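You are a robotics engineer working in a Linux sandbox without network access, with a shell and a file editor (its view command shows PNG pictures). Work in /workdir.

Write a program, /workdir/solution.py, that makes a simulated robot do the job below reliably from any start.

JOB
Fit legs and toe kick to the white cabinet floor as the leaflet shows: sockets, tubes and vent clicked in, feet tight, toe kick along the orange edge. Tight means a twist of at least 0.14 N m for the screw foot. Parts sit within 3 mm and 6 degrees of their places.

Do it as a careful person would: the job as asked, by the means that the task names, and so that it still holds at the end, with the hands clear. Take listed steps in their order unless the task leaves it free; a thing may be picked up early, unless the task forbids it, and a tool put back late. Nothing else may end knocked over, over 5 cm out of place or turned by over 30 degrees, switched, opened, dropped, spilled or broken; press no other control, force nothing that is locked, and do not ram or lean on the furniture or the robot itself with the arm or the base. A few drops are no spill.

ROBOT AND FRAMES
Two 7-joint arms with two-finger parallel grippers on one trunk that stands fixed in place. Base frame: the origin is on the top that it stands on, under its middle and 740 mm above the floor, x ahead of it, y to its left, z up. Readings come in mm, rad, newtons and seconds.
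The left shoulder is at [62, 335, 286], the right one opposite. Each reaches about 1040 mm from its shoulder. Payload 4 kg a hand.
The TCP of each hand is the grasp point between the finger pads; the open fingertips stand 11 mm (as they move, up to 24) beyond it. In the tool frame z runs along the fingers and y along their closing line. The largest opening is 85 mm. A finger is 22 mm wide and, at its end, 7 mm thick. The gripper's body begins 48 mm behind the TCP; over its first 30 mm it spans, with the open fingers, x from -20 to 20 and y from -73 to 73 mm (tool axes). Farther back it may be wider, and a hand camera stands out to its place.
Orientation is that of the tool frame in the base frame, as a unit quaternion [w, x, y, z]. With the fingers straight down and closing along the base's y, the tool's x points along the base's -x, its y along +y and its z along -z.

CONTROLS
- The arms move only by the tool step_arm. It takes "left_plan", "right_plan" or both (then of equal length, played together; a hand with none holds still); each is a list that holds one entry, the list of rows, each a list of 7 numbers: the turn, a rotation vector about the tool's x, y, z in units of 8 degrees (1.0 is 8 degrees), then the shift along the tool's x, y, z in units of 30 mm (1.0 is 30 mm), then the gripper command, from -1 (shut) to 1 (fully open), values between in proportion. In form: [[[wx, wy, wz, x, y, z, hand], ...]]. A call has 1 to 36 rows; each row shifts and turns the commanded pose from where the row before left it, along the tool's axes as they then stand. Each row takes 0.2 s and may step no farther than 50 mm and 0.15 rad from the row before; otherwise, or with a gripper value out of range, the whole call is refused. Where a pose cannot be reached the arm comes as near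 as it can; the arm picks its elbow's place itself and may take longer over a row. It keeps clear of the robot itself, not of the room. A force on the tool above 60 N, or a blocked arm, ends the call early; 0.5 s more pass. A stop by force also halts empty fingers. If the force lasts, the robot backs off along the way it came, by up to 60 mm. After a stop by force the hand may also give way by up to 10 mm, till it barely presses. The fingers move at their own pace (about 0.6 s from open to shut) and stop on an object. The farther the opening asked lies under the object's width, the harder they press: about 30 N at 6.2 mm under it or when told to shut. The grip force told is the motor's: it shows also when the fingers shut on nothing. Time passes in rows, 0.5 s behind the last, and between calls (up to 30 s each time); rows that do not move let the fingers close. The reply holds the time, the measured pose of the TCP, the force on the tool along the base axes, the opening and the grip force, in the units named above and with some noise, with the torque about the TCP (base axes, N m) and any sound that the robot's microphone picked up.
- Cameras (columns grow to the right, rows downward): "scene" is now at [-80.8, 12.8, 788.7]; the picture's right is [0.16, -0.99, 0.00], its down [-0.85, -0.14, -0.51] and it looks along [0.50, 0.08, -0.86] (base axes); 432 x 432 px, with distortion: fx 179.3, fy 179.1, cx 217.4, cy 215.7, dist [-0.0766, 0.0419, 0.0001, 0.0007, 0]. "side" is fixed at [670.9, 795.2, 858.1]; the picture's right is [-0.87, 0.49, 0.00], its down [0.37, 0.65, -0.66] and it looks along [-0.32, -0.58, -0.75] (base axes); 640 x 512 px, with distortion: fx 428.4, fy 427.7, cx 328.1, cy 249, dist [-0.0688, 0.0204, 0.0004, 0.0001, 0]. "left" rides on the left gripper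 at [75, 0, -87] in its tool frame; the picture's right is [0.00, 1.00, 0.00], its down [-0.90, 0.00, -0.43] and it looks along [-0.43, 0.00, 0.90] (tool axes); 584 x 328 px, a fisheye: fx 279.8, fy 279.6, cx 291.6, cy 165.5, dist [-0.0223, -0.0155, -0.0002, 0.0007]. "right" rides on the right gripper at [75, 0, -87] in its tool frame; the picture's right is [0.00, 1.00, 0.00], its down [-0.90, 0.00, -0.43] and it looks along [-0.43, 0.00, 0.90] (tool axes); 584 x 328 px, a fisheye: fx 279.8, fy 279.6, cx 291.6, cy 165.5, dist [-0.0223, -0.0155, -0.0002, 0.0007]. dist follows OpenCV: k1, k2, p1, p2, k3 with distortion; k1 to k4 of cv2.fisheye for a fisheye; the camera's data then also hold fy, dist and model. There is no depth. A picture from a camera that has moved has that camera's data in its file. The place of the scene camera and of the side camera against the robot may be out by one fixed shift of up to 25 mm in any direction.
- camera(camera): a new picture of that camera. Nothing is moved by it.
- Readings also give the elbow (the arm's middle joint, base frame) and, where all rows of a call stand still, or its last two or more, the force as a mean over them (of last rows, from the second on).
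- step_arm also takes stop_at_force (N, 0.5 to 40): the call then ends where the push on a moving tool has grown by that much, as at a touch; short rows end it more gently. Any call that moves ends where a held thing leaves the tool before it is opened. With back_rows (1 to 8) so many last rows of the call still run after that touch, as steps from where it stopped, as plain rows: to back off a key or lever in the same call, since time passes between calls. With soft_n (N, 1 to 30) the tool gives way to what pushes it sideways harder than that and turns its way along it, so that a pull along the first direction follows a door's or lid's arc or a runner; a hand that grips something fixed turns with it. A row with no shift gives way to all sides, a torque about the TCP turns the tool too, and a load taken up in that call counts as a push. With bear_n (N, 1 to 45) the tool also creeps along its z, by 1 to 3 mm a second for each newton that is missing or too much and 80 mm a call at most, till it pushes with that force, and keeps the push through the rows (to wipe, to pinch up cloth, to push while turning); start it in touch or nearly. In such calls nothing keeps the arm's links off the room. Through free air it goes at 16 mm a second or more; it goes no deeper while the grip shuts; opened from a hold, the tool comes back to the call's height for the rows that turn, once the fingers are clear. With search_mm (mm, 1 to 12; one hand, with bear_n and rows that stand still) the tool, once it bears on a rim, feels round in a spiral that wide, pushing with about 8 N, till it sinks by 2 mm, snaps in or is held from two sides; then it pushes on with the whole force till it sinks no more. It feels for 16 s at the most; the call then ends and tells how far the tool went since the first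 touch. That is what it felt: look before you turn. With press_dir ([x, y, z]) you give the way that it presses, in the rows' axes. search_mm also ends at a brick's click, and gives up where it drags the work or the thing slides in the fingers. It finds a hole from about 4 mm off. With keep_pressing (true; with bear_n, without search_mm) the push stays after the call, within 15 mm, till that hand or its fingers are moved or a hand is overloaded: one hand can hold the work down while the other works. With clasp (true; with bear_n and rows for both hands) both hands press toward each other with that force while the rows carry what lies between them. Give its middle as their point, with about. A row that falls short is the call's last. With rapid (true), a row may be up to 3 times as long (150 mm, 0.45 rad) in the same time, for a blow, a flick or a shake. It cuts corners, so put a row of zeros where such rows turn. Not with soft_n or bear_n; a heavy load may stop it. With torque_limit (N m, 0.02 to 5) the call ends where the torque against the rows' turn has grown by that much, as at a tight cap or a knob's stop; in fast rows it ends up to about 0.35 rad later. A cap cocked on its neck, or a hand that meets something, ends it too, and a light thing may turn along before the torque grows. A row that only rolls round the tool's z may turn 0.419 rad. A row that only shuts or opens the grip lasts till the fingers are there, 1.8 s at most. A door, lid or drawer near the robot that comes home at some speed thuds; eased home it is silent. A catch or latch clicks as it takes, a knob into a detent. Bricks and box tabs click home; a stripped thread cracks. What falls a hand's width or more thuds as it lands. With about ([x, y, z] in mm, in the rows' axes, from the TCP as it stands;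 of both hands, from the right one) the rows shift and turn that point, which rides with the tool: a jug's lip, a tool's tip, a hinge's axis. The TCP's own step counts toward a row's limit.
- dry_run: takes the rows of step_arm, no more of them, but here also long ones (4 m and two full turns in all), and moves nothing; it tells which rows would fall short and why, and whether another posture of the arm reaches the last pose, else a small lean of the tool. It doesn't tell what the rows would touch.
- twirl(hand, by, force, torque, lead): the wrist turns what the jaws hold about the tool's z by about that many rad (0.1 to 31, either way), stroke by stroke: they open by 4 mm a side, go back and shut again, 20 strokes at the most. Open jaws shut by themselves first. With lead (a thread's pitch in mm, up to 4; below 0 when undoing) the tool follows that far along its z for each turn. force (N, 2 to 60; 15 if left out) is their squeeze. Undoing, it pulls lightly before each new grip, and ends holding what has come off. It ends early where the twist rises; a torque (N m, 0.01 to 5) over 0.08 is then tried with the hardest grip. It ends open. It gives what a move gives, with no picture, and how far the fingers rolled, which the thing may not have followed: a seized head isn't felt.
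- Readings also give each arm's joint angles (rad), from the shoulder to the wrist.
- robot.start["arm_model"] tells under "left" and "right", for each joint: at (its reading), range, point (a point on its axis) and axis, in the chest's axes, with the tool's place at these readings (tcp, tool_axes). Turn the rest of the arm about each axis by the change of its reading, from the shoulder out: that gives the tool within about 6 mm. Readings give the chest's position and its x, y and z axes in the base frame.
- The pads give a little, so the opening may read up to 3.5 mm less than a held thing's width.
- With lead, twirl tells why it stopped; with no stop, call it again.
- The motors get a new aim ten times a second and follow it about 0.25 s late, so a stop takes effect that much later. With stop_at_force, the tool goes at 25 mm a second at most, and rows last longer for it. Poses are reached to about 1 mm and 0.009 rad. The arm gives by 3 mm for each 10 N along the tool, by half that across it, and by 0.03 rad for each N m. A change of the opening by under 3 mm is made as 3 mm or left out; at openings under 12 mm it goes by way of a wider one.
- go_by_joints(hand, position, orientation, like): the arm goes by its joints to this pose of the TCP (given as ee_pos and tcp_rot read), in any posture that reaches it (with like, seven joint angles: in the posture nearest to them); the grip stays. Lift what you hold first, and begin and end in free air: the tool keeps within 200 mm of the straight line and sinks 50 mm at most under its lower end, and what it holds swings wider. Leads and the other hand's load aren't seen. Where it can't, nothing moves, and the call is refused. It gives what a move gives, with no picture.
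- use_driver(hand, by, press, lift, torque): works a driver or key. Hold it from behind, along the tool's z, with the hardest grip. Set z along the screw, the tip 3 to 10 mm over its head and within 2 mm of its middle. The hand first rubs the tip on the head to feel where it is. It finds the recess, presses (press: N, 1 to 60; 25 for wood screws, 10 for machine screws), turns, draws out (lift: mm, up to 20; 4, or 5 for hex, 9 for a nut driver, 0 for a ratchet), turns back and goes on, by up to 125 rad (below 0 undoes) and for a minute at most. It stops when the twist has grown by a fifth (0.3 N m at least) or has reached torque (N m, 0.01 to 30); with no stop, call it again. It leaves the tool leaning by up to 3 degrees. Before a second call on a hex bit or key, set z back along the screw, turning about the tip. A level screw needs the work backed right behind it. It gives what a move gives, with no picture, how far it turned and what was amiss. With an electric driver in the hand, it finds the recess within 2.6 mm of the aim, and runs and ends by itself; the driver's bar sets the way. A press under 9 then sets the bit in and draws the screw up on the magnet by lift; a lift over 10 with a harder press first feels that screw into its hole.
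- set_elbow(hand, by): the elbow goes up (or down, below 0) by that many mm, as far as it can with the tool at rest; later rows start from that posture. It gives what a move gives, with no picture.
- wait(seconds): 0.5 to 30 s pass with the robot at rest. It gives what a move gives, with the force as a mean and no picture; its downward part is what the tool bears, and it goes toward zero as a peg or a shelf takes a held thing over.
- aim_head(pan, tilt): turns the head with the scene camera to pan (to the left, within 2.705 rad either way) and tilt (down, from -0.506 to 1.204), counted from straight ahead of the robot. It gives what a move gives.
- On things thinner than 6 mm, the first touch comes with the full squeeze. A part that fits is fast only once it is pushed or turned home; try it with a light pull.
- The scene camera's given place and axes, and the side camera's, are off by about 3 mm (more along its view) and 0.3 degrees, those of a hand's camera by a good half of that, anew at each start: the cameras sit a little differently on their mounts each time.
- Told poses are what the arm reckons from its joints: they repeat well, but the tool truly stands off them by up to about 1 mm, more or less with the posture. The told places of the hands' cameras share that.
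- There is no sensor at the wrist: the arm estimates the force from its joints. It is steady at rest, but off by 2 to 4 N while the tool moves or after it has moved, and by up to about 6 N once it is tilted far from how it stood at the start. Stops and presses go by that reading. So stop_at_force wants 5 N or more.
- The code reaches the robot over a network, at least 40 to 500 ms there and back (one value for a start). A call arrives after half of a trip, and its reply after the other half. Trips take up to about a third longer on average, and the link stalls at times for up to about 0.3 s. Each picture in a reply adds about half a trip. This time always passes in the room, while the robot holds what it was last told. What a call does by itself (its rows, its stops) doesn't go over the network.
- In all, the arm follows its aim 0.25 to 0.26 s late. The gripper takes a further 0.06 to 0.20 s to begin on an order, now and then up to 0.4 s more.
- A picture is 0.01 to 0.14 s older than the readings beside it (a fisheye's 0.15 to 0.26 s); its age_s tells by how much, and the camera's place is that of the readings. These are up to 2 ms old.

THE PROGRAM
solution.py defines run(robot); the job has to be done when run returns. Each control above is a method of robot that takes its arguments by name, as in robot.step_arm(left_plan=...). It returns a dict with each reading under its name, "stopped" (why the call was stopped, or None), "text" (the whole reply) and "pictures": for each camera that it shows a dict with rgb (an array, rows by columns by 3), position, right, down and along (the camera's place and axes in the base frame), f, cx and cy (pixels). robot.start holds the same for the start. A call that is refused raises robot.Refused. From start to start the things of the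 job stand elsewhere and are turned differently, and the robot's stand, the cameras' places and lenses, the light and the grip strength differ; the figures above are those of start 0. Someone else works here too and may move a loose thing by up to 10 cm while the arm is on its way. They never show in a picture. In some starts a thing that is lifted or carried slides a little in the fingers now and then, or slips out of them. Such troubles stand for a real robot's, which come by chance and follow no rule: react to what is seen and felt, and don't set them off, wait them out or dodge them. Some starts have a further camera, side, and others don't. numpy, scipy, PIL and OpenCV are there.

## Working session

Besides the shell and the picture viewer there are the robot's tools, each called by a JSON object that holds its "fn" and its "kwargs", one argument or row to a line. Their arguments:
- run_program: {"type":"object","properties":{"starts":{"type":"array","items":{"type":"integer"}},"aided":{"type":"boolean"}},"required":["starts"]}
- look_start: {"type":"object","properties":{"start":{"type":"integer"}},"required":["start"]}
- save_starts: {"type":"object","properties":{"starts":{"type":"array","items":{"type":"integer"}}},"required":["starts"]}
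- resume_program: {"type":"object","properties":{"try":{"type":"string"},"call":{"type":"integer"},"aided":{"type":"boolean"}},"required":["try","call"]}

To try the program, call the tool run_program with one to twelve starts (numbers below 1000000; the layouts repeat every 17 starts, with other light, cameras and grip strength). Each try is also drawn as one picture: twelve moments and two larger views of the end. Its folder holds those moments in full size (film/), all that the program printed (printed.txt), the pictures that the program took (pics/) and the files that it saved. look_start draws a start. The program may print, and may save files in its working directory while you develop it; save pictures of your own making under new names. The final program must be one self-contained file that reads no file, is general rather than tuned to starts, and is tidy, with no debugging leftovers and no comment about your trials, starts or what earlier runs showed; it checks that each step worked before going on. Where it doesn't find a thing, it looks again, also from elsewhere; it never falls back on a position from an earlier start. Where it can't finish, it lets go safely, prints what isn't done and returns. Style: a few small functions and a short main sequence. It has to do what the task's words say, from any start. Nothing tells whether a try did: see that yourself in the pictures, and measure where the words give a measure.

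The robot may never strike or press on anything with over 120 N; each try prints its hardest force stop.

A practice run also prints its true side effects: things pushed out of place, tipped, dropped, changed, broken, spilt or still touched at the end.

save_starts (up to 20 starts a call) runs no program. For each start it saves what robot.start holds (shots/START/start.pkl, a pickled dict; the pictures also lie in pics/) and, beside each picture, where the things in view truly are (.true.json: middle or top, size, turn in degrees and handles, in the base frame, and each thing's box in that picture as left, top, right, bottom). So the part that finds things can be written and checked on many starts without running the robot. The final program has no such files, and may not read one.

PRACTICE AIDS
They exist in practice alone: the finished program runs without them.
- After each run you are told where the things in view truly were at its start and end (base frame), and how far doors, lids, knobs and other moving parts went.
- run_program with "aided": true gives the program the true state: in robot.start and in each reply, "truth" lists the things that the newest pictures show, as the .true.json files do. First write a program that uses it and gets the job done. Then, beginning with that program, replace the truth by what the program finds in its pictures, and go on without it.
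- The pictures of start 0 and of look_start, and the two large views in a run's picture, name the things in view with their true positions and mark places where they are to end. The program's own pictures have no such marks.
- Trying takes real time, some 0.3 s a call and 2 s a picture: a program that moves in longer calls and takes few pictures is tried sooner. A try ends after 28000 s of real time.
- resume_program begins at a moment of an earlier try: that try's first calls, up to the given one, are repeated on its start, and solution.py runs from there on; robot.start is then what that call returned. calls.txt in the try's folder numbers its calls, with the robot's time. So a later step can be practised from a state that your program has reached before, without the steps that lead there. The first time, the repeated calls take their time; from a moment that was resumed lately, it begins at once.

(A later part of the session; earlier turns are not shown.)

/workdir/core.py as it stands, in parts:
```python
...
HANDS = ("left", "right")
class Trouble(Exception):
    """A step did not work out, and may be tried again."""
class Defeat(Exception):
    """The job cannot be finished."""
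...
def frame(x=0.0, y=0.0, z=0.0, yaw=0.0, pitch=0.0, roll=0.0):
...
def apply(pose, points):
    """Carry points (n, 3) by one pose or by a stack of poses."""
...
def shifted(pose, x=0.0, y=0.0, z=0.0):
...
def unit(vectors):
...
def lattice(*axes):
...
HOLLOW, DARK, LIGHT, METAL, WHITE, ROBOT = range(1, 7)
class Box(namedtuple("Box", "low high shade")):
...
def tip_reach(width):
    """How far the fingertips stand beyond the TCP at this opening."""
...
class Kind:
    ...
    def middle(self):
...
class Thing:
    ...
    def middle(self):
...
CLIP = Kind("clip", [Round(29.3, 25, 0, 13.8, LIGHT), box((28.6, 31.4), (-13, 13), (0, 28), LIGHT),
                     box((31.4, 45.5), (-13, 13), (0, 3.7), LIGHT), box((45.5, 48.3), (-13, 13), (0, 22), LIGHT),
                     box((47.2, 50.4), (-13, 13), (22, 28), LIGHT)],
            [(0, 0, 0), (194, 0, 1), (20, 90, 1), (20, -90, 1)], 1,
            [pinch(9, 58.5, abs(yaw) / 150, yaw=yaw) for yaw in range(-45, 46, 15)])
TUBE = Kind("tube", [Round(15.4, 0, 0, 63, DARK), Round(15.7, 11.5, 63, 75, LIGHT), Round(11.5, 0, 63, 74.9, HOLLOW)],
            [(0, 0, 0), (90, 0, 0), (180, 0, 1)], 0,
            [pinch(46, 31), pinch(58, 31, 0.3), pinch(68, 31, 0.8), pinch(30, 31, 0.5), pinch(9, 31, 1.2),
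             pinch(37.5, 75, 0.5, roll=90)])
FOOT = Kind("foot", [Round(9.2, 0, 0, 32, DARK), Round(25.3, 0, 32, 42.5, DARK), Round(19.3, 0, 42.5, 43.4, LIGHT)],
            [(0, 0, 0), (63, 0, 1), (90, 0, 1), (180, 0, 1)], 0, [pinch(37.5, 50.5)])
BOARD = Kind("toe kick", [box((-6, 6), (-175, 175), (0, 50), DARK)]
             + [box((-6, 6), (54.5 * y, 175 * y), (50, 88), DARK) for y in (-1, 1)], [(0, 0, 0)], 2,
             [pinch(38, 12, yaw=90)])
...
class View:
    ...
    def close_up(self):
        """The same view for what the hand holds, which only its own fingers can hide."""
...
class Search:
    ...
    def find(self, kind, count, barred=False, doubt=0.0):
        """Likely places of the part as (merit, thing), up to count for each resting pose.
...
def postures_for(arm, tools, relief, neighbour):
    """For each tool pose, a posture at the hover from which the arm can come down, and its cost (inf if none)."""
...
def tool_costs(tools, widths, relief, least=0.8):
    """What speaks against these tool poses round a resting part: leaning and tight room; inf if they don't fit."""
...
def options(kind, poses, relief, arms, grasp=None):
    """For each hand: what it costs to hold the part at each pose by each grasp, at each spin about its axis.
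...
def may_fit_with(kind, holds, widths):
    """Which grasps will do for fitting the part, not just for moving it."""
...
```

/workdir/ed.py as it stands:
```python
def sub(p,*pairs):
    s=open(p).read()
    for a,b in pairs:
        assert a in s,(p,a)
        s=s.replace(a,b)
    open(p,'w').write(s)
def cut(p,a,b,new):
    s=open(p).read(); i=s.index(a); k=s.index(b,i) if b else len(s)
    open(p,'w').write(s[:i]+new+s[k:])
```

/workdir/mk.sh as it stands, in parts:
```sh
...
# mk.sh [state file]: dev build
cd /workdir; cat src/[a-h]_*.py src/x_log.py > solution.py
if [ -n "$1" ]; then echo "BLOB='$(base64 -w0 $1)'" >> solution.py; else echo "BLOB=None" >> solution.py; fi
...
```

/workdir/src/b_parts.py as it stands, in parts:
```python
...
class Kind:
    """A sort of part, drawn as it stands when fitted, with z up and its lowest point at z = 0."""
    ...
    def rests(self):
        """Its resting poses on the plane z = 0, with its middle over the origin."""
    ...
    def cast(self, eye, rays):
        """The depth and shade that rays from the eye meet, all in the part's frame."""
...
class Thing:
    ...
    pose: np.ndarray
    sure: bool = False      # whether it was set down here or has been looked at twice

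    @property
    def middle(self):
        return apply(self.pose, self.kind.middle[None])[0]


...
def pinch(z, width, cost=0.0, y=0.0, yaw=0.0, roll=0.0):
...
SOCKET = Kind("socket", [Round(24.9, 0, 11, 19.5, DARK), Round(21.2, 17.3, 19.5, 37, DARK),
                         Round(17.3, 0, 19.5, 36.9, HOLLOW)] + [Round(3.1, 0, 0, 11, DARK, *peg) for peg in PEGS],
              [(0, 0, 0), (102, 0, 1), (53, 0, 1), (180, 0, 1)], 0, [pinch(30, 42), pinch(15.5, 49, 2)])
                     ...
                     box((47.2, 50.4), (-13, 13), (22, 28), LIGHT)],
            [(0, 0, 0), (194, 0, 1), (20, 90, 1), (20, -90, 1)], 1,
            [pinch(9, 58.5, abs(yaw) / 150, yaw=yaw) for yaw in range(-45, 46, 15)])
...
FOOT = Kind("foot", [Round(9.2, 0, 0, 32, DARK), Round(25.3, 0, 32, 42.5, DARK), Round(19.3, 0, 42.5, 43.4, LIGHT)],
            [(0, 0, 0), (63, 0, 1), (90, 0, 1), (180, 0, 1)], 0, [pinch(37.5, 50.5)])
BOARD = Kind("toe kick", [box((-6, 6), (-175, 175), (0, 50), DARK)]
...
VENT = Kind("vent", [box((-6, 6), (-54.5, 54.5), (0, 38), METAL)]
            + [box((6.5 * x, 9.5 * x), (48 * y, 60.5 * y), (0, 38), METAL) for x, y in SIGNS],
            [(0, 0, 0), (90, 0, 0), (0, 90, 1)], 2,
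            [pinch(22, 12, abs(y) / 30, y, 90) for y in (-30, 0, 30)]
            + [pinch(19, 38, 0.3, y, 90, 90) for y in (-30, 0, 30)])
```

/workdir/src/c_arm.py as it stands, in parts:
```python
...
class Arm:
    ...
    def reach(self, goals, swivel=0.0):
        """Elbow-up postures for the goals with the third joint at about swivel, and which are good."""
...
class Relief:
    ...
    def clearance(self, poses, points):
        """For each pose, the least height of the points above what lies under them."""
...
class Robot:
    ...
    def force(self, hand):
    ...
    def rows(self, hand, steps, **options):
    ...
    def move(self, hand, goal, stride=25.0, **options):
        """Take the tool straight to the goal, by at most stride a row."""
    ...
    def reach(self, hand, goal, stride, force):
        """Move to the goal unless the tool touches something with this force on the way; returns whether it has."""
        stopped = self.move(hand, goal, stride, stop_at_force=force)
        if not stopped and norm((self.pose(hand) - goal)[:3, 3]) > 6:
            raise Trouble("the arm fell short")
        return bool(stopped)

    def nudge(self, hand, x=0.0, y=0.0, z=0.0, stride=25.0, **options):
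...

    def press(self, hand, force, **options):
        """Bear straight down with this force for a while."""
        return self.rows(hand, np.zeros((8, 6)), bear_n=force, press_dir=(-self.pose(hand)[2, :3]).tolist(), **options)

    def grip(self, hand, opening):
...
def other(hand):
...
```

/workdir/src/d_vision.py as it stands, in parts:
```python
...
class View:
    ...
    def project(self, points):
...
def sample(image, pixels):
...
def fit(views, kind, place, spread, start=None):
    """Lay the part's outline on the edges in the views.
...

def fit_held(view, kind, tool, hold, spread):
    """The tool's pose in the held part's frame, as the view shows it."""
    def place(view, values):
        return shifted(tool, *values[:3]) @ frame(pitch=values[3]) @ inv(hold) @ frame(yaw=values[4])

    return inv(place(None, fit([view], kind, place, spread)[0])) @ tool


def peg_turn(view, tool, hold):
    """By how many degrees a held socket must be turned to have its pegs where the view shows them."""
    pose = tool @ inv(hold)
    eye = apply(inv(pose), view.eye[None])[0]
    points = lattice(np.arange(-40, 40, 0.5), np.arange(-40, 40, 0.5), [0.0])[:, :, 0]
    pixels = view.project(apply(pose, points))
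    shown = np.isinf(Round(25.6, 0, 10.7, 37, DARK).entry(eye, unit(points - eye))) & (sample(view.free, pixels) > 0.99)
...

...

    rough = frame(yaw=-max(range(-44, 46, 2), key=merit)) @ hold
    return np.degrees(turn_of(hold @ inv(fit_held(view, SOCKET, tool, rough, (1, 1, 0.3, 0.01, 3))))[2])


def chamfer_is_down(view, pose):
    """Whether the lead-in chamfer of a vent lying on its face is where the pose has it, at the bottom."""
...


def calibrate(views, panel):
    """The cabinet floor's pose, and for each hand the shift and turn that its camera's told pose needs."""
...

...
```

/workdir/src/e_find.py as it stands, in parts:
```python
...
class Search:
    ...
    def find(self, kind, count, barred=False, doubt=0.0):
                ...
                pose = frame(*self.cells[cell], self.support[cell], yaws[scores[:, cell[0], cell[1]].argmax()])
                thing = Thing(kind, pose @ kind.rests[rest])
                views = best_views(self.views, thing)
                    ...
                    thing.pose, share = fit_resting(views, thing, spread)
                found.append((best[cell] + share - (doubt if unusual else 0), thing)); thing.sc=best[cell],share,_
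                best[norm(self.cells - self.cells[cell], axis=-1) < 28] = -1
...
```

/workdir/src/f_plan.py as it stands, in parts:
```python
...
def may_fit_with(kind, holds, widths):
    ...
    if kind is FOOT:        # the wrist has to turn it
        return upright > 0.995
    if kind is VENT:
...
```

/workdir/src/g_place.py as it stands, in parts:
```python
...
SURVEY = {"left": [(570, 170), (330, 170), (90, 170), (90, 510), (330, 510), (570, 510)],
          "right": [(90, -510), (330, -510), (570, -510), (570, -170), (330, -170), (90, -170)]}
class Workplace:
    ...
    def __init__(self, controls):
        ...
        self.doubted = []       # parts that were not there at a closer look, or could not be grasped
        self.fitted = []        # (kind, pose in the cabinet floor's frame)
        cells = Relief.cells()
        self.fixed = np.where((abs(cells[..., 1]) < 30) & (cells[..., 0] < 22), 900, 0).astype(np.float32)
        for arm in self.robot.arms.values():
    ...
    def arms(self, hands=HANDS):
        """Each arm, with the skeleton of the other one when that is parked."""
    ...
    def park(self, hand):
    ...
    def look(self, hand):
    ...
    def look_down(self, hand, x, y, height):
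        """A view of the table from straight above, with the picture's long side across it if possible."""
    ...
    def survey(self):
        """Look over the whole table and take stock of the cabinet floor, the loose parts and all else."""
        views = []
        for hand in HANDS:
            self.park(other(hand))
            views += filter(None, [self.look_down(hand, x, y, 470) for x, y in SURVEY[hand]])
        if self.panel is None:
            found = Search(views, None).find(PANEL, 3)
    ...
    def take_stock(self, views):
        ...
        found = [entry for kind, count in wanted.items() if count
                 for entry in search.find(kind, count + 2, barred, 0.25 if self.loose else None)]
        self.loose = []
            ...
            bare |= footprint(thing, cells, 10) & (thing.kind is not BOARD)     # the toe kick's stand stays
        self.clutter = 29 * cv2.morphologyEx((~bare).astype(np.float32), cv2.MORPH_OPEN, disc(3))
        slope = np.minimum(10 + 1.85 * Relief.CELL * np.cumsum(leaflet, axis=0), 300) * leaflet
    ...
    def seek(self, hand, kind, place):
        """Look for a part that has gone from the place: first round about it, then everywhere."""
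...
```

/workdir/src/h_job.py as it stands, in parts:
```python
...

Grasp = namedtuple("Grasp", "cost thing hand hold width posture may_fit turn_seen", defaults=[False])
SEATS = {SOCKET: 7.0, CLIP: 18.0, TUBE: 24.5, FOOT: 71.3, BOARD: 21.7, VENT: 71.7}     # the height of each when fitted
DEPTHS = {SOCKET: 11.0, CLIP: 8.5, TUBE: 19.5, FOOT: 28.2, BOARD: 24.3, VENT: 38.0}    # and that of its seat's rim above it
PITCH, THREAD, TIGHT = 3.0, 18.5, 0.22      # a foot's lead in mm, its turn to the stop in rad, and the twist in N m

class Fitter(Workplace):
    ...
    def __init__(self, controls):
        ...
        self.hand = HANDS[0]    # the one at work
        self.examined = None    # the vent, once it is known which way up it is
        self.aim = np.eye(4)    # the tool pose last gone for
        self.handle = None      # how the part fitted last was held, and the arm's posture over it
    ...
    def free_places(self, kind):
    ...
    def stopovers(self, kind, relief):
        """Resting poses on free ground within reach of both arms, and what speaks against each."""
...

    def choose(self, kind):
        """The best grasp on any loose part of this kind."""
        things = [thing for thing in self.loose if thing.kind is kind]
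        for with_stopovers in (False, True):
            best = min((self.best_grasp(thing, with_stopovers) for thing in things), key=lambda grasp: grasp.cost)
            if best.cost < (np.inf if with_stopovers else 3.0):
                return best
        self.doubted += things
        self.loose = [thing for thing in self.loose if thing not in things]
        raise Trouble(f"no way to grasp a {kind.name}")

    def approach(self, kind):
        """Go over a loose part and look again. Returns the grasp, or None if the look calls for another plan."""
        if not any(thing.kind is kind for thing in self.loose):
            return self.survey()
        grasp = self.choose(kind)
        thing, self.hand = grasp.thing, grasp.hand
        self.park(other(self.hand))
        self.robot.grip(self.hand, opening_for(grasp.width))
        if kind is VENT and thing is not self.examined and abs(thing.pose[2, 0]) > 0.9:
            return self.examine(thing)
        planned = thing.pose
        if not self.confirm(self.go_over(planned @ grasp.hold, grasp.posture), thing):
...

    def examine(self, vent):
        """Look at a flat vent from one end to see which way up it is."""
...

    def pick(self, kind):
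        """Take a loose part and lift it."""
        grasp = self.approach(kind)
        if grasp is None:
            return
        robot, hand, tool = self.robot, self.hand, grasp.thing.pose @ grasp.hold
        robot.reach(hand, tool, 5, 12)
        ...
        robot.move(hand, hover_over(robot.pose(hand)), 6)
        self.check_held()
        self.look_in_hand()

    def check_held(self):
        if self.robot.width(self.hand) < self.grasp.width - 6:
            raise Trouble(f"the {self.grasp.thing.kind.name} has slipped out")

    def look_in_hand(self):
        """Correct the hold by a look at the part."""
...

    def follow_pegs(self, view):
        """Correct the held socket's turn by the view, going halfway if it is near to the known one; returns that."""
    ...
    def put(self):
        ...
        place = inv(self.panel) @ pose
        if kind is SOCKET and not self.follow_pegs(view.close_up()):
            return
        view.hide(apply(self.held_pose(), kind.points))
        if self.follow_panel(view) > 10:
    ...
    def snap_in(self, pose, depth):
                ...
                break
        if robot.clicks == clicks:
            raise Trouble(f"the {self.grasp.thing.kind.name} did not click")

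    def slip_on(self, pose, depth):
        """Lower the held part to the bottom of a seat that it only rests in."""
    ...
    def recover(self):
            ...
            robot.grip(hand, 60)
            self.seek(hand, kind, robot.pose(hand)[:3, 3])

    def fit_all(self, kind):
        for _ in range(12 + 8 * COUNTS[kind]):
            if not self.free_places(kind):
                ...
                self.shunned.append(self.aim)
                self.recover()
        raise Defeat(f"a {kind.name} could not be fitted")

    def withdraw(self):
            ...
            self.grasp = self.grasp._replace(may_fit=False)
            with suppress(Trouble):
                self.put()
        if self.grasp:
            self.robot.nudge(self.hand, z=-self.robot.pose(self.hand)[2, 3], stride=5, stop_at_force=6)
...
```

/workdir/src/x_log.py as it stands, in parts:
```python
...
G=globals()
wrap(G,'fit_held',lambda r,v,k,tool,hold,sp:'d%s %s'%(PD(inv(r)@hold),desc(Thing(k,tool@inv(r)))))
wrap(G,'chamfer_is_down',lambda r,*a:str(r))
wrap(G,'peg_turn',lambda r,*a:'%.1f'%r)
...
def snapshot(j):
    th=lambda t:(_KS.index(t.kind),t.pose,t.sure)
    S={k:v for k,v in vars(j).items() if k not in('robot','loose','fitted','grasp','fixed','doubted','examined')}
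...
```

```bash
cd /workdir; cat > e1.py <<'E'
from ed import *
sub('src/b_parts.py',
 ("""    sure: bool = False      # whether it was set down here or has been looked at twice
""","""    sure: bool = False      # whether it was set down here or has been looked at twice
    belief: float = 0.0     # for the vent: how much speaks for its being the way up that the pose has it
    drags: int = 0
"""),
 ("0, [pinch(37.5, 50.5)])","0, [pinch(37.5, 50.5), pinch(14, 18.4, 0.5)])"),
 ("[(0, 0, 0), (90, 0, 0), (0, 90, 1)], 2,","[(0, 0, 0), (90, 0, 0), (0, 90, 1), (180, 0, 1)], 2,"))
open('src/b_parts.py','a').write('''
VENT_CORE = Kind("vent without its chamfers", VENT.solids[:1] + [
    Box(lip.low + [0, 0, 3.2], lip.high - [0, 0, 3.2], METAL) for lip in VENT.solids[1:]], [])
# The ends of lines on a lip of the vent, and whether there is an edge with (1) or without (-1) a chamfer at its foot.
CHAMFER_LINES = [((8.2, 60.5, 0.3), (7.1, 60.5, 2.2), 1), ((8.3, 55, 0), (8.3, 60, 0), 1), ((6.5, 55, 3.2), (6.5, 60, 3.2), 1),
                 ((6.5, 60.5, 0.3), (6.5, 60.5, 2.2), -1), ((6.5, 55, 0), (6.5, 60, 0), -1)]
''')
cut('src/d_vision.py','def fit_held','def peg_turn','''def fit_held(view, kind, tool, hold, spread):
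    """The tool's pose in the held part's frame as the view shows it, and how well that suits the view.

    spread: for a level shift, a slide along the tool's x and its z, a turn between the pads and one about the part's axis.
    """
    def place(view, values):
        x, y, along, deep, pitch, yaw = values
        return shifted(tool, x, y) @ frame(along, 0, 18 + deep, pitch=pitch) @ frame(z=-18) @ inv(hold) @ frame(yaw=yaw)

    values, share, _ = fit([view], kind, place, [spread[0], *spread])
    return inv(place(None, values)) @ tool, share


''')
sub('src/d_vision.py',("fit_held(view, SOCKET, tool, rough, (1, 1, 0.3, 0.01, 3))))[2])","fit_held(view, SOCKET, tool, rough, (1, 0.2, 0.2, 0.01, 3))[0]))[2])"))
cut('src/d_vision.py','def chamfer_is_down','def calibrate','''def chamfer_evidence(view, pose):
    """Above zero if the view shows the vent's lead-in chamfers at its foot, as the pose has them; below if at its top."""
    def place(view, values):
        return pose @ frame(z=19) @ frame(*values) @ frame(z=-19)

    pose = place(None, fit([view], VENT, place, (0.5, 4, 1, 0.7, 0.7, 0.7))[0])
    eye, evidence = apply(inv(pose), view.eye[None])[0], 0.0
    for (a, b, sign), side, up in product(CHAMFER_LINES, (-1, 1), (-1, 1)):
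        points = (np.linspace(a, b, 6) - VENT.middle) * [side, np.sign(eye[1]), up] + VENT.middle
        pixels = view.project(apply(pose, points))
        shown = VENT_CORE.cast(eye, unit(points - eye))[0] > norm(points - eye, axis=1) - 1
        if shown.all() and sample(view.free, pixels[None]).min() > 0.99:
            way = pixels[-1] - pixels[0]
            across = np.arange(-4, 4.1, 0.5)[:, None] * unit(way)[::-1] * [1, -1]
            profile = np.log(sample(view.level, pixels[:, None] + across).mean(0) + 0.15)
            slope = abs(profile[2:] - profile[:-2])
            peak = max((slope[5:-5] - (slope[2:-8] + slope[8:-2]) / 2).max(), 0)
            evidence += up * sign * (peak / (peak + 0.03) - 0.35) * min(norm(way) / 8, 1)
    return evidence


''')
sub('src/e_find.py',("; thing.sc=best[cell],share,_",""),("Thing(kind, pose @ kind.rests[rest])","Thing(kind, pose @ kind.rests[rest], belief=float(rest == 0))"))
sub('src/f_plan.py',("return upright > 0.995","return (widths > 45) & (upright > 0.995)"))
sub('src/c_arm.py',("""        stopped = self.move(hand, goal, stride, stop_at_force=force)
        if not stopped and norm((self.pose(hand) - goal)[:3, 3]) > 6:
            raise Trouble("the arm fell short")
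        return bool(stopped)
""","""        before = self.force(hand)
        touched = self.move(hand, goal, stride, stop_at_force=force) or norm(self.force(hand) - before) > 0.8 * force
        if not touched and norm((self.pose(hand) - goal)[:3, 3]) > 6:
            raise Trouble("the arm fell short")
        return bool(touched)
"""))
E
python3 e1.py; grep -n "fell short" -B4 runs/02[0-2]*/log.txt | cut -c1-220 | head -30
```

```text
runs/022_start33/log.txt-164-  . fit_resting 1.00 d(0.8,0.4,0.0) cabinet floor(292.9,-210.9,9.0) yaw-3.3 up1.00 T(-0.1,0.1,0.0) y-94.0 t0 
runs/022_start33/log.txt-165-  . hover socket(225.6,-332.9,95.7) yaw-3.4 up1.00 T(-0.4,-0.9,-0.3) y88.0 t0
runs/022_start33/log.txt-166-130 305 step l (234.7,-328.2,66.4) F(-0,1,1) w42.8 stop=9 
runs/022_start33/log.txt-167-131 307 step l (235.2,-328.4,58.5) F(-2,3,9) w42.3 stop=9 
runs/022_start33/log.txt:168:  !! TROUBLE the arm fell short
runs/022_start33/log.txt-169-  . gap snap_in (-0.2,-0.3,5.3) clicks 0
runs/022_start33/log.txt:170:  . gap PRINT Trying again: the arm fell short.
```

```bash
cd /workdir; cat > e1.py <<'E'
from ed import *
sub('src/c_arm.py',("""        touched = self.move(hand, goal, stride, stop_at_force=force) or norm(self.force(hand) - before) > 0.8 * force
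        if not touched and norm((self.pose(hand) - goal)[:3, 3]) > 6:
            raise Trouble("the arm fell short")
        return bool(touched)
""","""        if self.move(hand, goal, stride, stop_at_force=force):
            return True
        short = norm((self.pose(hand) - goal)[:3, 3]) > 6
        if short and norm(self.force(hand) - before) < 0.6 * force:
            raise Trouble("the arm fell short")
        return short
"""),
("""    def press(self, hand, force, **options):
        \"\"\"Bear straight down with this force for a while.\"\"\"
        return self.rows(hand, np.zeros((8, 6)), bear_n=force, press_dir=(-self.pose(hand)[2, :3]).tolist(), **options)
""","""    def press(self, hand, force, slide=(0, 0), **options):
        \"\"\"Bear straight down with this force for a while, sliding sideways by so much.\"\"\"
        axes, count = self.pose(hand)[:3, :3], 8 + int(norm(slide) / 3)
        step = np.r_[0, 0, 0, slide @ axes[:2] / count / 30]
        return self.rows(hand, [step] * count, bear_n=force, press_dir=(-axes[2]).tolist(), **options)
"""))
sub('src/g_place.py',
("""        self.fitted = []        # (kind, pose in the cabinet floor's frame)
""","""        self.fitted = []        # (kind, pose in the cabinet floor's frame)
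        self.surveys = 0
"""),
("""        views = []
        for hand in HANDS:
            self.park(other(hand))
            views += filter(None, [self.look_down(hand, x, y, 470) for x, y in SURVEY[hand]])
""","""        views, (ahead, aside) = [], ((0, 0), (-40, 60), (30, -60))[self.surveys % 3]
        self.surveys += 1
        for hand in HANDS:
            self.park(other(hand))
            views += filter(None, [self.look_down(hand, x + ahead, y + aside, 470) for x, y in SURVEY[hand]])
"""),
("search.find(kind, count + 2, barred,","search.find(kind, count + 3, barred,"),
("""        self.clutter = 29 * cv2""","""        height = 95 if wanted[BOARD] else 29     # a toe kick that was not found may be among the rest
        self.clutter = height * cv2"""))
sub('src/h_job.py',
("""Grasp = namedtuple("Grasp", "cost thing hand hold width posture may_fit turn_seen", defaults=[False])
""","""Grasp = namedtuple("Grasp", "cost thing hand hold width posture may_fit turn_seen drag", defaults=[False, False, None])
"""),
("""        self.examined = None    # the vent, once it is known which way up it is
""",""),
("""        if kind is VENT and thing is not self.examined and abs(thing.pose[2, 0]) > 0.9:
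            return self.examine(thing)
""",""),
("""            if best.cost < (np.inf if with_stopovers else 3.0):
                return best
""","""            if best.cost < (np.inf if with_stopovers else 3.0):
                return best
        for drag in filter(None, map(self.best_drag, things)):
            return drag
"""),
("""    def choose(self, kind):
""","""    def best_drag(self, thing):
        \"\"\"How to slide a part with the fingertips on its top to where it can be grasped, or None.\"\"\"
        relief, kind = self.relief(thing), thing.kind
        if kind is BOARD or thing.drags > 2:
            return None
        shifts = [length * frame(yaw=yaw)[:2, 0] for length, yaw in product((14, 28, 50), range(0, 360, 45))]
        ways = np.array([[shifted(thing.pose, *share * shift) for share in (0.5, 1)] for shift in shifts])
        onward = self.outlook(kind, relief, True)[2]
        gains = np.min([(found.costs.min(2) + onward[hand]).min(1)
                        for hand, found in options(kind, ways[:, 1], relief, self.arms()).items()], axis=0)
        gains += [np.inf if relief.clearance(way, kind.points).min() < -1 else norm(shift) / 50
                  for way, shift in zip(ways, shifts)]
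        shift, top = shifts[gains.argmin()], apply(thing.pose, kind.points)[:, 2].max()
        tools = np.array([frame(*thing.middle[:2], top, yaw, 180 + lean) @ frame(z=-tip_reach(0))
                          for yaw, lean in product(range(0, 360, 15), (0, -20, 20))])
        costs = gains.min() + sum(tool_costs(shifted(tools, *at), np.zeros(len(tools)), relief) for at in ((0, 0), shift))
        drags = [Grasp(cost, thing, hand, inv(thing.pose) @ tool, 0, posture, drag=shift)
                 for hand, (arm, neighbour) in self.arms().items()
                 for tool, cost, posture, strain in zip(tools, costs, *postures_for(arm, tools, relief, neighbour))
                 if (cost := cost + strain) < np.inf]
        return min(drags, key=lambda drag: drag.cost, default=None)

    def choose(self, kind):
"""),
("""        if grasp is None:
            return
        robot, hand, tool""","""        if grasp is None or grasp.drag is not None:
            return grasp and self.drag(grasp)
        robot, hand, tool"""),
("""        if not any(thing.kind is kind for thing in self.loose):
            return self.survey()
        grasp = self.choose(kind)
""","""        for _ in range(3):
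            if not any(thing.kind is kind for thing in self.loose):
                self.survey()
        grasp = self.choose(kind)
"""),
("""        things = [thing for thing in self.loose if thing.kind is kind]
        for with_stopovers""","""        things = [thing for thing in self.loose if thing.kind is kind]
        if not things:
            raise Defeat(f"no {kind.name} is to be found")
        for with_stopovers"""),
("""        self.check_held()
        self.look_in_hand()
""","""        self.check_held()
        self.check_hold(self.look(hand), lifted=True)
"""),
("""        self.check_held()
        if not final:
""","""        self.check_held()
        if not self.check_hold(view):
            return
        if not final:
"""),
("""        if kind is SOCKET and not self.follow_pegs(view.close_up()):
            return
""",""),
("""        if robot.clicks == clicks:
            raise Trouble""","""        if robot.clicks == clicks:
            if self.grasp.thing.kind is VENT and self.gap(pose) < 3:
                self.weigh_vent(-6)
            raise Trouble"""),
("""            self.seek(hand, kind, robot.pose(hand)[:3, 3])
""","""            self.seek(hand, kind, robot.pose(hand)[:3, 3])
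        if not self.free_places(BOARD):
            self.measure_board()
"""),
("""                self.recover()
""","""                with suppress(Trouble):
                    self.recover()
"""))
cut('src/h_job.py','    def examine(self','    def pick(self','''    def drag(self, grasp):
        thing = grasp.thing
        thing.sure, thing.drags = False, thing.drags + 1
        if self.robot.reach(self.hand, shifted(thing.pose @ grasp.hold, z=-8), 3, 6):
            self.robot.press(self.hand, 7, grasp.drag)
            thing.pose = shifted(thing.pose, *grasp.drag)
        self.let_go(grasp.width)

''')
cut('src/h_job.py','    def look_in_hand(self','    def follow_pegs(self','''    def check_hold(self, view, lifted=False):
        """Correct the hold by this view of the part. Returns False if it is not the hold that was reckoned with."""
        grasp, kind, view = self.grasp, self.grasp.thing.kind, view.close_up()
        (snug, share), (slid, slid_share) = (
            fit_held(view, kind, self.robot.pose(self.hand), grasp.hold, (0.5, *spread, 4 if kind is CLIP else 0.01))
            for spread in (PLAY.get(kind, (0.2, 0.2, 0.2)), (3, 5, 6)))
        if slid_share > share + 0.32:
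            self.grasp = grasp._replace(hold=slid, may_fit=kind is BOARD)
            return False
        if lifted or kind in (CLIP, BOARD):
            self.grasp = grasp._replace(hold=snug)
        if kind is VENT:
            return self.weigh_vent(chamfer_evidence(view, self.held_pose()))
        return kind is not SOCKET or self.follow_pegs(view) or not grasp.may_fit

    def weigh_vent(self, evidence):
        """Add to what speaks for the held vent being the way up that its hold has it; returns whether it still is."""
        grasp, belief = self.grasp, min(self.grasp.thing.belief + evidence, 3)
        grasp.thing.belief = abs(belief)
        if belief < 0:
            hold = frame(z=38, roll=180) @ grasp.hold
            self.grasp = grasp._replace(hold=hold, may_fit=may_fit_with(VENT, hold[None], np.array([grasp.width]))[0])
        return belief >= 0

''')
sub('src/h_job.py',("PITCH, THREAD, TIGHT","PLAY = {BOARD: (1, 1.5, 0.5), VENT: (2, 0.5, 0.5)}     # how far these may sit off their holds: along, deep and turned\nPITCH, THREAD, TIGHT"))
sub('src/x_log.py',("lambda r,v,k,tool,hold,sp:'d%s %s'%(PD(inv(r)@hold),desc(Thing(k,tool@inv(r))))","lambda r,v,k,tool,hold,sp:'%.2f d%s %s'%(r[1],PD(inv(r[0])@hold),desc(Thing(k,tool@inv(r[0]))))"),
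 ("wrap(G,'chamfer_is_down',lambda r,*a:str(r))","wrap(G,'chamfer_evidence',lambda r,*a:'%.1f'%r)"),
 ("th=lambda t:(_KS.index(t.kind),t.pose,t.sure)","th=lambda t:(_KS.index(t.kind),t.pose,t.sure,t.belief,t.drags)"))
E
python3 e1.py; cat > t1.py <<'E'
from t_sv import *
import time
for r in ('022_start28','022_start31'):
    ns=sorted(int(f.split('_')[-1][:-3]) for f in glob.glob(f'runs/{r}/state_*.pk'))
    for n in ns:
        j=job(r,n)
        if not j.free_places(BOARD) and any(t.kind is VENT for t in j.loose): break
    t=time.time(); g=j.choose(VENT); print(r,n,g.cost,g.hand,g.drag,(g.thing.pose@g.hold)[:3,2:].T,time.time()-t)
    g.thing.pose=shifted(g.thing.pose,*g.drag); g=j.choose(VENT); print(g.cost,g.hand,g.drag,(g.thing.pose@g.hold)[:3,2:].T)
# chains
j=job('022_start29',sorted(int(f.split('_')[-1][:-3]) for f in glob.glob(f'runs/022_start29/state_*.pk'))[0])
rel=j.relief(); spot=j.stopovers(FOOT,rel)[0][-1][:3,3]; print(spot)
for k in (SOCKET,CLIP,TUBE,FOOT,VENT):
    for i,rest in enumerate(k.rests):
        t=time.time(); print(k.name,k.leans[i],['%.1f'%j.best_grasp(Thing(k,frame(*spot[:2],0,y)@rest),True).cost for y in (0,100,230)],'%.1f'%((time.time()-t)/3))
E
python3 t1.py
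```

```text
Traceback (most recent call last):
  File "/workdir/t1.py", line 1, in <module>
    from t_sv import *
  File "/workdir/t_sv.py", line 1, in <module>
    from t_see import *
  File "/workdir/t_see.py", line 1, in <module>
    from dev import *
  File "/workdir/dev.py", line 4, in <module>
    from core import *
  File "/workdir/core.py", line 1362
    if (cost := cost + strain) < np.inf]
        ^^^^
SyntaxError: assignment expression cannot rebind comprehension iteration variable 'cost'
```

```bash
cd /workdir; cat > e1.py <<'E'
from ed import *
cut('src/h_job.py','    def best_drag(self','    def choose(self','''    def best_shift(self, thing, relief):
        """The way along the table that takes a part to where it is best grasped, and the cost that is left from there."""
        shifts = [length * frame(yaw=yaw)[:2, 0] for length, yaw in product((14, 28, 50), range(0, 360, 45))]
        ways = np.array([[shifted(thing.pose, *share * shift) for share in (0.5, 1)] for shift in shifts])
        onward = self.outlook(thing.kind, relief, True)[2]
        costs = np.min([(found.costs.min(2) + onward[hand]).min(1)
                        for hand, found in options(thing.kind, ways[:, 1], relief, self.arms()).items()], axis=0)
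        costs[[relief.clearance(way, thing.kind.points).min() < -1 for way in ways]] = np.inf
        costs += norm(shifts, axis=1) / 50
        return shifts[costs.argmin()], costs.min()

    def best_drag(self, thing):
        """How to slide a part that cannot be grasped where it lies, with the fingertips on its top."""
        relief, top = self.relief(thing), apply(thing.pose, thing.kind.points)[:, 2].max()
        shift, left = self.best_shift(thing, relief)
        tools = np.array([frame(*thing.middle[:2], top, yaw, 180 + lean) @ frame(z=-tip_reach(0))
                          for yaw, lean in product(range(0, 360, 15), (0, -20, 20))])
        costs = left + sum(tool_costs(shifted(tools, *at), np.zeros(len(tools)), relief) for at in ((0, 0), shift))
        drags = []
        for hand, (arm, neighbour) in self.arms().items():
            postures, strain = postures_for(arm, tools, relief, neighbour)
            i = (costs + strain).argmin()
            drags.append(Grasp(costs[i] + strain[i], thing, hand, inv(thing.pose) @ tools[i], 0, postures[i], drag=shift))
        return min(drags, key=lambda drag: drag.cost)

''')
sub('src/h_job.py',("""        for drag in filter(None, map(self.best_drag, things)):
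            return drag
""","""        for drag in (self.best_drag(thing) for thing in things if kind is not BOARD and thing.drags < 3):
            if drag.cost < np.inf:
                return drag
"""))
E
python3 e1.py; python3 t1.py
```

```text
Traceback (most recent call last):
  File "/workdir/t1.py", line 8, in <module>
    t=time.time(); g=j.choose(VENT); print(r,n,g.cost,g.hand,g.drag,(g.thing.pose@g.hold)[:3,2:].T,time.time()-t)
                     ~~~~~~~~^^^^^^
  File "/workdir/core.py", line 1372, in choose
    raise Defeat(f"no {kind.name} is to be found")
core.Defeat: no vent is to be found
```

```bash
cd /workdir; python3 - <<'E'
s=open('t1.py').read()
s=s.replace("""    for n in ns:
        j=job(r,n)
        if not j.free_places(BOARD) and any(t.kind is VENT for t in j.loose): break
""","""    for n in ns[::-1]:
        j=job(r,n)
        if any(t.kind is VENT and t.middle[0]>440 for t in j.loose): break
    j.loose=[t for t in j.loose if t.kind is VENT]; print(len(j.fitted))
""")
open('t1.py','w').write(s)
E
python3 t1.py
```

```text
14
022_start28 428 10.582679775175302 left [-19.8 -19.8] [[  0.     0.    -1.  ]
 [493.31 234.3   43.  ]] 5.5901689529418945
8.95102447740427 right None [[  0.    -0.    -1.  ]
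 [477.39 184.75  25.52]]
14Traceback (most recent call last):
  File "/workdir/t1.py", line 9, in <module>
    t=time.time(); g=j.choose(VENT); print(r,n,g.cost,g.hand,g.drag,(g.thing.pose@g.hold)[:3,2:].T,time.time()-t)
                     ~~~~~~~~^^^^^^
  File "/workdir/core.py", line 1382, in choose
    raise Trouble(f"no way to grasp a {kind.name}")
core.Trouble: no way to grasp a vent
```

```bash
cd /workdir; cat > t2.py <<'E'
from t_sv import *
r='022_start31'
ns=sorted(int(f.split('_')[-1][:-3]) for f in glob.glob(f'runs/{r}/state_*.pk'))
for n in ns[::-1]:
    j=job(r,n)
    if any(t.kind is VENT and t.middle[0]>440 for t in j.loose): break
j.loose=[t for t in j.loose if t.kind is VENT]; thing=j.loose[0]; relief=j.relief(thing); print(n,thing.middle)
shifts = [length * frame(yaw=yaw)[:2, 0] for length, yaw in product((14, 28, 50), range(0, 360, 45))]
ways = np.array([[shifted(thing.pose, *share * shift) for share in (0.5, 1)] for shift in shifts])
onward = j.outlook(thing.kind, relief, True)[2]
costs = np.min([(found.costs.min(2) + onward[hand]).min(1) for hand, found in options(thing.kind, ways[:, 1], relief, j.arms()).items()], axis=0)
print(costs.reshape(3,8)); print(np.array([relief.clearance(way, thing.kind.points).min() for way in ways]).reshape(3,8))
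print(j.best_drag(thing).cost)
cv2.imwrite('v/a.png',relief_img(j,200,620,-50,500,3))
E
python3 t2.py
```

```text
396 [467.96 221.46   9.5 ]
[[inf inf inf inf inf inf inf inf]
 [inf inf inf inf inf inf inf inf]
 [inf inf inf inf inf inf inf inf]]
[[  -0.    -0.   -18.   -18.   -18.   -18.   -18.    -0. ]
 [  -0.    -0.   -18.   -18.   -18.   -18.   -18.    -0. ]
 [ -43.3  -29.   -18.   -18.  -113.8 -114.7  -18.   -29. ]]
inf
```

View /workdir/v/a.png

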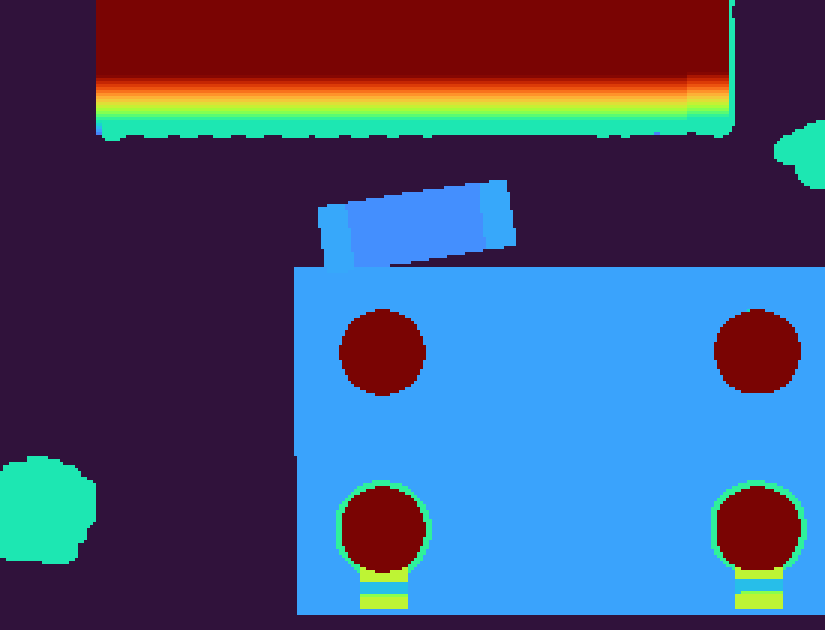

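```bash
cd /workdir; cat > e1.py <<'E'
from ed import *
cut('src/h_job.py','    def best_shift(self','    def choose(self','''    def shifts_to_grasp(self, thing, relief):
        """Free ways along the ground to where the part can be grasped, best first, each with the cost that is left."""
        kind, shifts = thing.kind, lattice(*2 * [np.arange(-150.0, 151, 10)]).reshape(-1, 2)
        core = kind.middle + (kind.points[::5] - kind.middle) * (1 - 6 / np.ptp(kind.points, axis=0))
        for share in np.linspace(0.1, 1, 10):
            shifts = shifts[relief.clearance(np.array([shifted(thing.pose, *share * way) for way in shifts]), core) > 0]
        shifts = np.vstack([(0, 0), shifts[::len(shifts) // 80 + 1]])
        onward, poses = self.outlook(kind, relief, True)[2], [shifted(thing.pose, *way) for way in shifts]
        costs = norm(shifts, axis=1) / 100 + np.min([(found.costs.min(2) + onward[hand]).min(1) for hand, found
                                                     in options(kind, poses, relief, self.arms()).items()], axis=0)
        return [(shifts[i], costs[i]) for i in np.argsort(costs) if costs[i] < np.inf]

    def drags(self, thing):
        """Ways to slide a part that cannot be grasped where it lies, with the fingertips on its top."""
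        relief, top = self.relief(thing), apply(thing.pose, thing.kind.points)[:, 2].max()
        tools = np.array([frame(*thing.middle[:2], top, yaw, 180 + lean) @ frame(z=-tip_reach(0))
                          for yaw, lean in product(range(0, 360, 15), (0, -20, 20))])
        for (shift, left), (hand, (arm, neighbour)) in product(self.shifts_to_grasp(thing, relief)[:6], self.arms().items()):
            costs = left
            for share in np.linspace(1, 0, 6):
                postures, strain = postures_for(arm, shifted(tools, *share * shift), relief, neighbour)
                costs = costs + (strain + tool_costs(shifted(tools, *share * shift), np.zeros(len(tools)), relief)) / 6
            i = costs.argmin()
            if costs[i] < np.inf:
                yield Grasp(costs[i], thing, hand, inv(thing.pose) @ tools[i], 0, postures[i], drag=shift)

''')
sub('src/h_job.py',("""        for drag in (self.best_drag(thing) for thing in things if kind is not BOARD and thing.drags < 3):
            if drag.cost < np.inf:
                return drag
""","""        drags = [drag for thing in things if kind is not BOARD and thing.drags < 3 for drag in self.drags(thing)]
        if drags:
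            return min(drags, key=lambda drag: drag.cost)
"""))
E
python3 e1.py; python3 t1.py
```

```text
14
022_start28 428 7.725120009054077 left [-20.  50.] [[  0.     0.    -1.  ]
 [493.31 234.3   43.  ]] 6.5888917446136475
7.225440869778282 left None [[  0.09  -0.7   -0.71]
 [467.5  328.78  24.36]]
14
022_start31 396 7.6616136232592424 left [-10.  90.] [[ -0.17  -0.3   -0.94]
 [472.06 228.57  41.55]] 4.361959934234619
7.193472575862247 left None [[  0.11  -0.7   -0.71]
 [451.19 355.81  24.36]]
[434.  -28.   43.4]
socket (0, 0, 0) ['0.4', '0.4', '0.4'] 1.4
socket (102, 0, 1) ['5.5', '2.2', '2.9'] 1.3
socket (53, 0, 1) ['0.8', '0.7', '1.0'] 1.2
socket (180, 0, 1) ['8.9', '9.1', '8.9'] 1.3
clip (0, 0, 0) ['0.1', '0.1', '0.1'] 0.7
clip (194, 0, 1) ['inf', 'inf', 'inf'] 0.6
clip (20, 90, 1) ['8.6', '14.2', '3.9'] 0.6
clip (20, -90, 1) ['5.9', '11.1', '10.6'] 0.6
tube (0, 0, 0) ['0.1', '0.1', '0.1'] 6.0
tube (90, 0, 0) ['2.4', '1.2', '1.2'] 5.8
tube (180, 0, 1) ['4.7', '4.7', '4.7'] 6.4
foot (0, 0, 0) ['0.1', '0.1', '0.1'] 2.2
foot (63, 0, 1) ['2.4', '2.4', '2.4'] 2.0
foot (90, 0, 1) ['5.0', '3.0', '3.2'] 2.0
foot (180, 0, 1) ['8.1', '7.9', '7.9'] 2.0
vent (0, 0, 0) ['0.1', '0.1', '0.2'] 0.2
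vent (90, 0, 0) ['inf', 'inf', 'inf'] 0.2
vent (0, 90, 1) ['inf', 'inf', '1.6'] 0.2
vent (180, 0, 1) ['inf', 'inf', 'inf'] 0.2
```

```bash
cd /workdir; python3 - <<'E'
from ed import *
sub('src/b_parts.py',("[(0, 0, 0), (194, 0, 1), (20, 90, 1), (20, -90, 1)]","[(0, 0, 0), (194, 0, 1), (84.5, 0, 1), (20, 90, 1), (20, -90, 1)]"))
E
cat > t1.py <<'E'
from t_sv import *
import time
for r in ('022_start29','022_start17','022_start33'):
  ns=sorted(int(f.split('_')[-1][:-3]) for f in glob.glob(f'runs/{r}/state_*.pk'))
  for k,prev in ((CLIP,SOCKET),(VENT,BOARD)):
    for n in ns:
        j=job(r,n)
        if not j.free_places(prev): break
    rel=j.relief(); so=j.stopovers(k,rel)[0]; spot=j.stopovers(FOOT,rel)[0][-1][:3,3]; print(r,spot,{tuple(np.round(s[:2,3],-2)) for s in so})
    for i,rest in enumerate(k.rests):
        t=time.time(); print(k.name,k.leans[i],['%.1f'%j.best_grasp(Thing(k,frame(*spot[:2],0,y)@rest),True).cost for y in (0,100,230)],end='; ')
    print()
E
python3 t1.py
```

```text
022_start29 [434.  -28.   43.4] {(np.float64(500.0), np.float64(-0.0)), (np.float64(400.0), np.float64(-0.0))}
clip (0, 0, 0) ['0.1', '0.1', '0.2']; clip (194, 0, 1) ['12.5', '12.5', '12.6']; clip (84.5, 0, 1) ['4.1', '1.9', '2.4']; clip (20, 90, 1) ['8.7', '14.3', '3.5']; clip (20, -90, 1) ['5.5', '11.1', '10.6']; 
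022_start29 [430.  -72.   43.4] {(np.float64(400.0), np.float64(-100.0)), (np.float64(300.0), np.float64(300.0))}
vent (0, 0, 0) ['0.1', '0.2', '0.1']; vent (90, 0, 0) ['6.3', '6.4', '6.3']; vent (0, 90, 1) ['2.1', '4.5', '1.7']; vent (180, 0, 1) ['5.3', '5.9', '5.3']; 
022_start17 [152.  -34.   43.4] {(np.float64(300.0), np.float64(100.0)), (np.float64(400.0), np.float64(100.0)), (np.float64(200.0), np.float64(-0.0)), (np.float64(100.0), np.float64(-0.0)), (np.float64(100.0), np.float64(-100.0)), (np.float64(200.0), np.float64(-100.0)), (np.float64(400.0), np.float64(200.0)), (np.float64(300.0), np.float64(200.0))}
clip (0, 0, 0) ['0.3', '0.3', '0.1']; clip (194, 0, 1) ['9.4', '10.0', '9.6']; clip (84.5, 0, 1) ['1.7', '4.1', '4.1']; clip (20, 90, 1) ['inf', '10.2', '9.8']; clip (20, -90, 1) ['inf', '8.6', '6.1']; 
022_start17 [162.  -96.   43.4] {(np.float64(300.0), np.float64(100.0)), (np.float64(400.0), np.float64(100.0)), (np.float64(100.0), np.float64(-100.0)), (np.float64(200.0), np.float64(-100.0)), (np.float64(400.0), np.float64(200.0)), (np.float64(300.0), np.float64(200.0))}
vent (0, 0, 0) ['0.3', '0.5', '0.5']; vent (90, 0, 0) ['6.3', '8.1', '6.1']; vent (0, 90, 1) ['4.4', '4.6', '4.5']; vent (180, 0, 1) ['8.4', '8.7', '8.9']; 
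022_start33 [214.  126.   43.4] {(np.float64(200.0), np.float64(100.0)), (np.float64(300.0), np.float64(-200.0))}
clip (0, 0, 0) ['0.7', '0.7', '0.8']; clip (194, 0, 1) ['7.7', '9.6', '8.0']; clip (84.5, 0, 1) ['1.6', '4.5', '2.4']; clip (20, 90, 1) ['3.5', '3.4', '8.5']; clip (20, -90, 1) ['8.9', '8.3', '3.8']; 
022_start33 [218.  126.   43.4] {(np.float64(200.0), np.float64(100.0)), (np.float64(300.0), np.float64(-200.0))}
vent (0, 0, 0) ['0.7', '0.8', '0.7']; vent (90, 0, 0) ['6.7', '6.8', '6.6']; vent (0, 90, 1) ['3.6', '1.7', '4.3']; vent (180, 0, 1) ['6.4', '6.3', '6.3']; 
```

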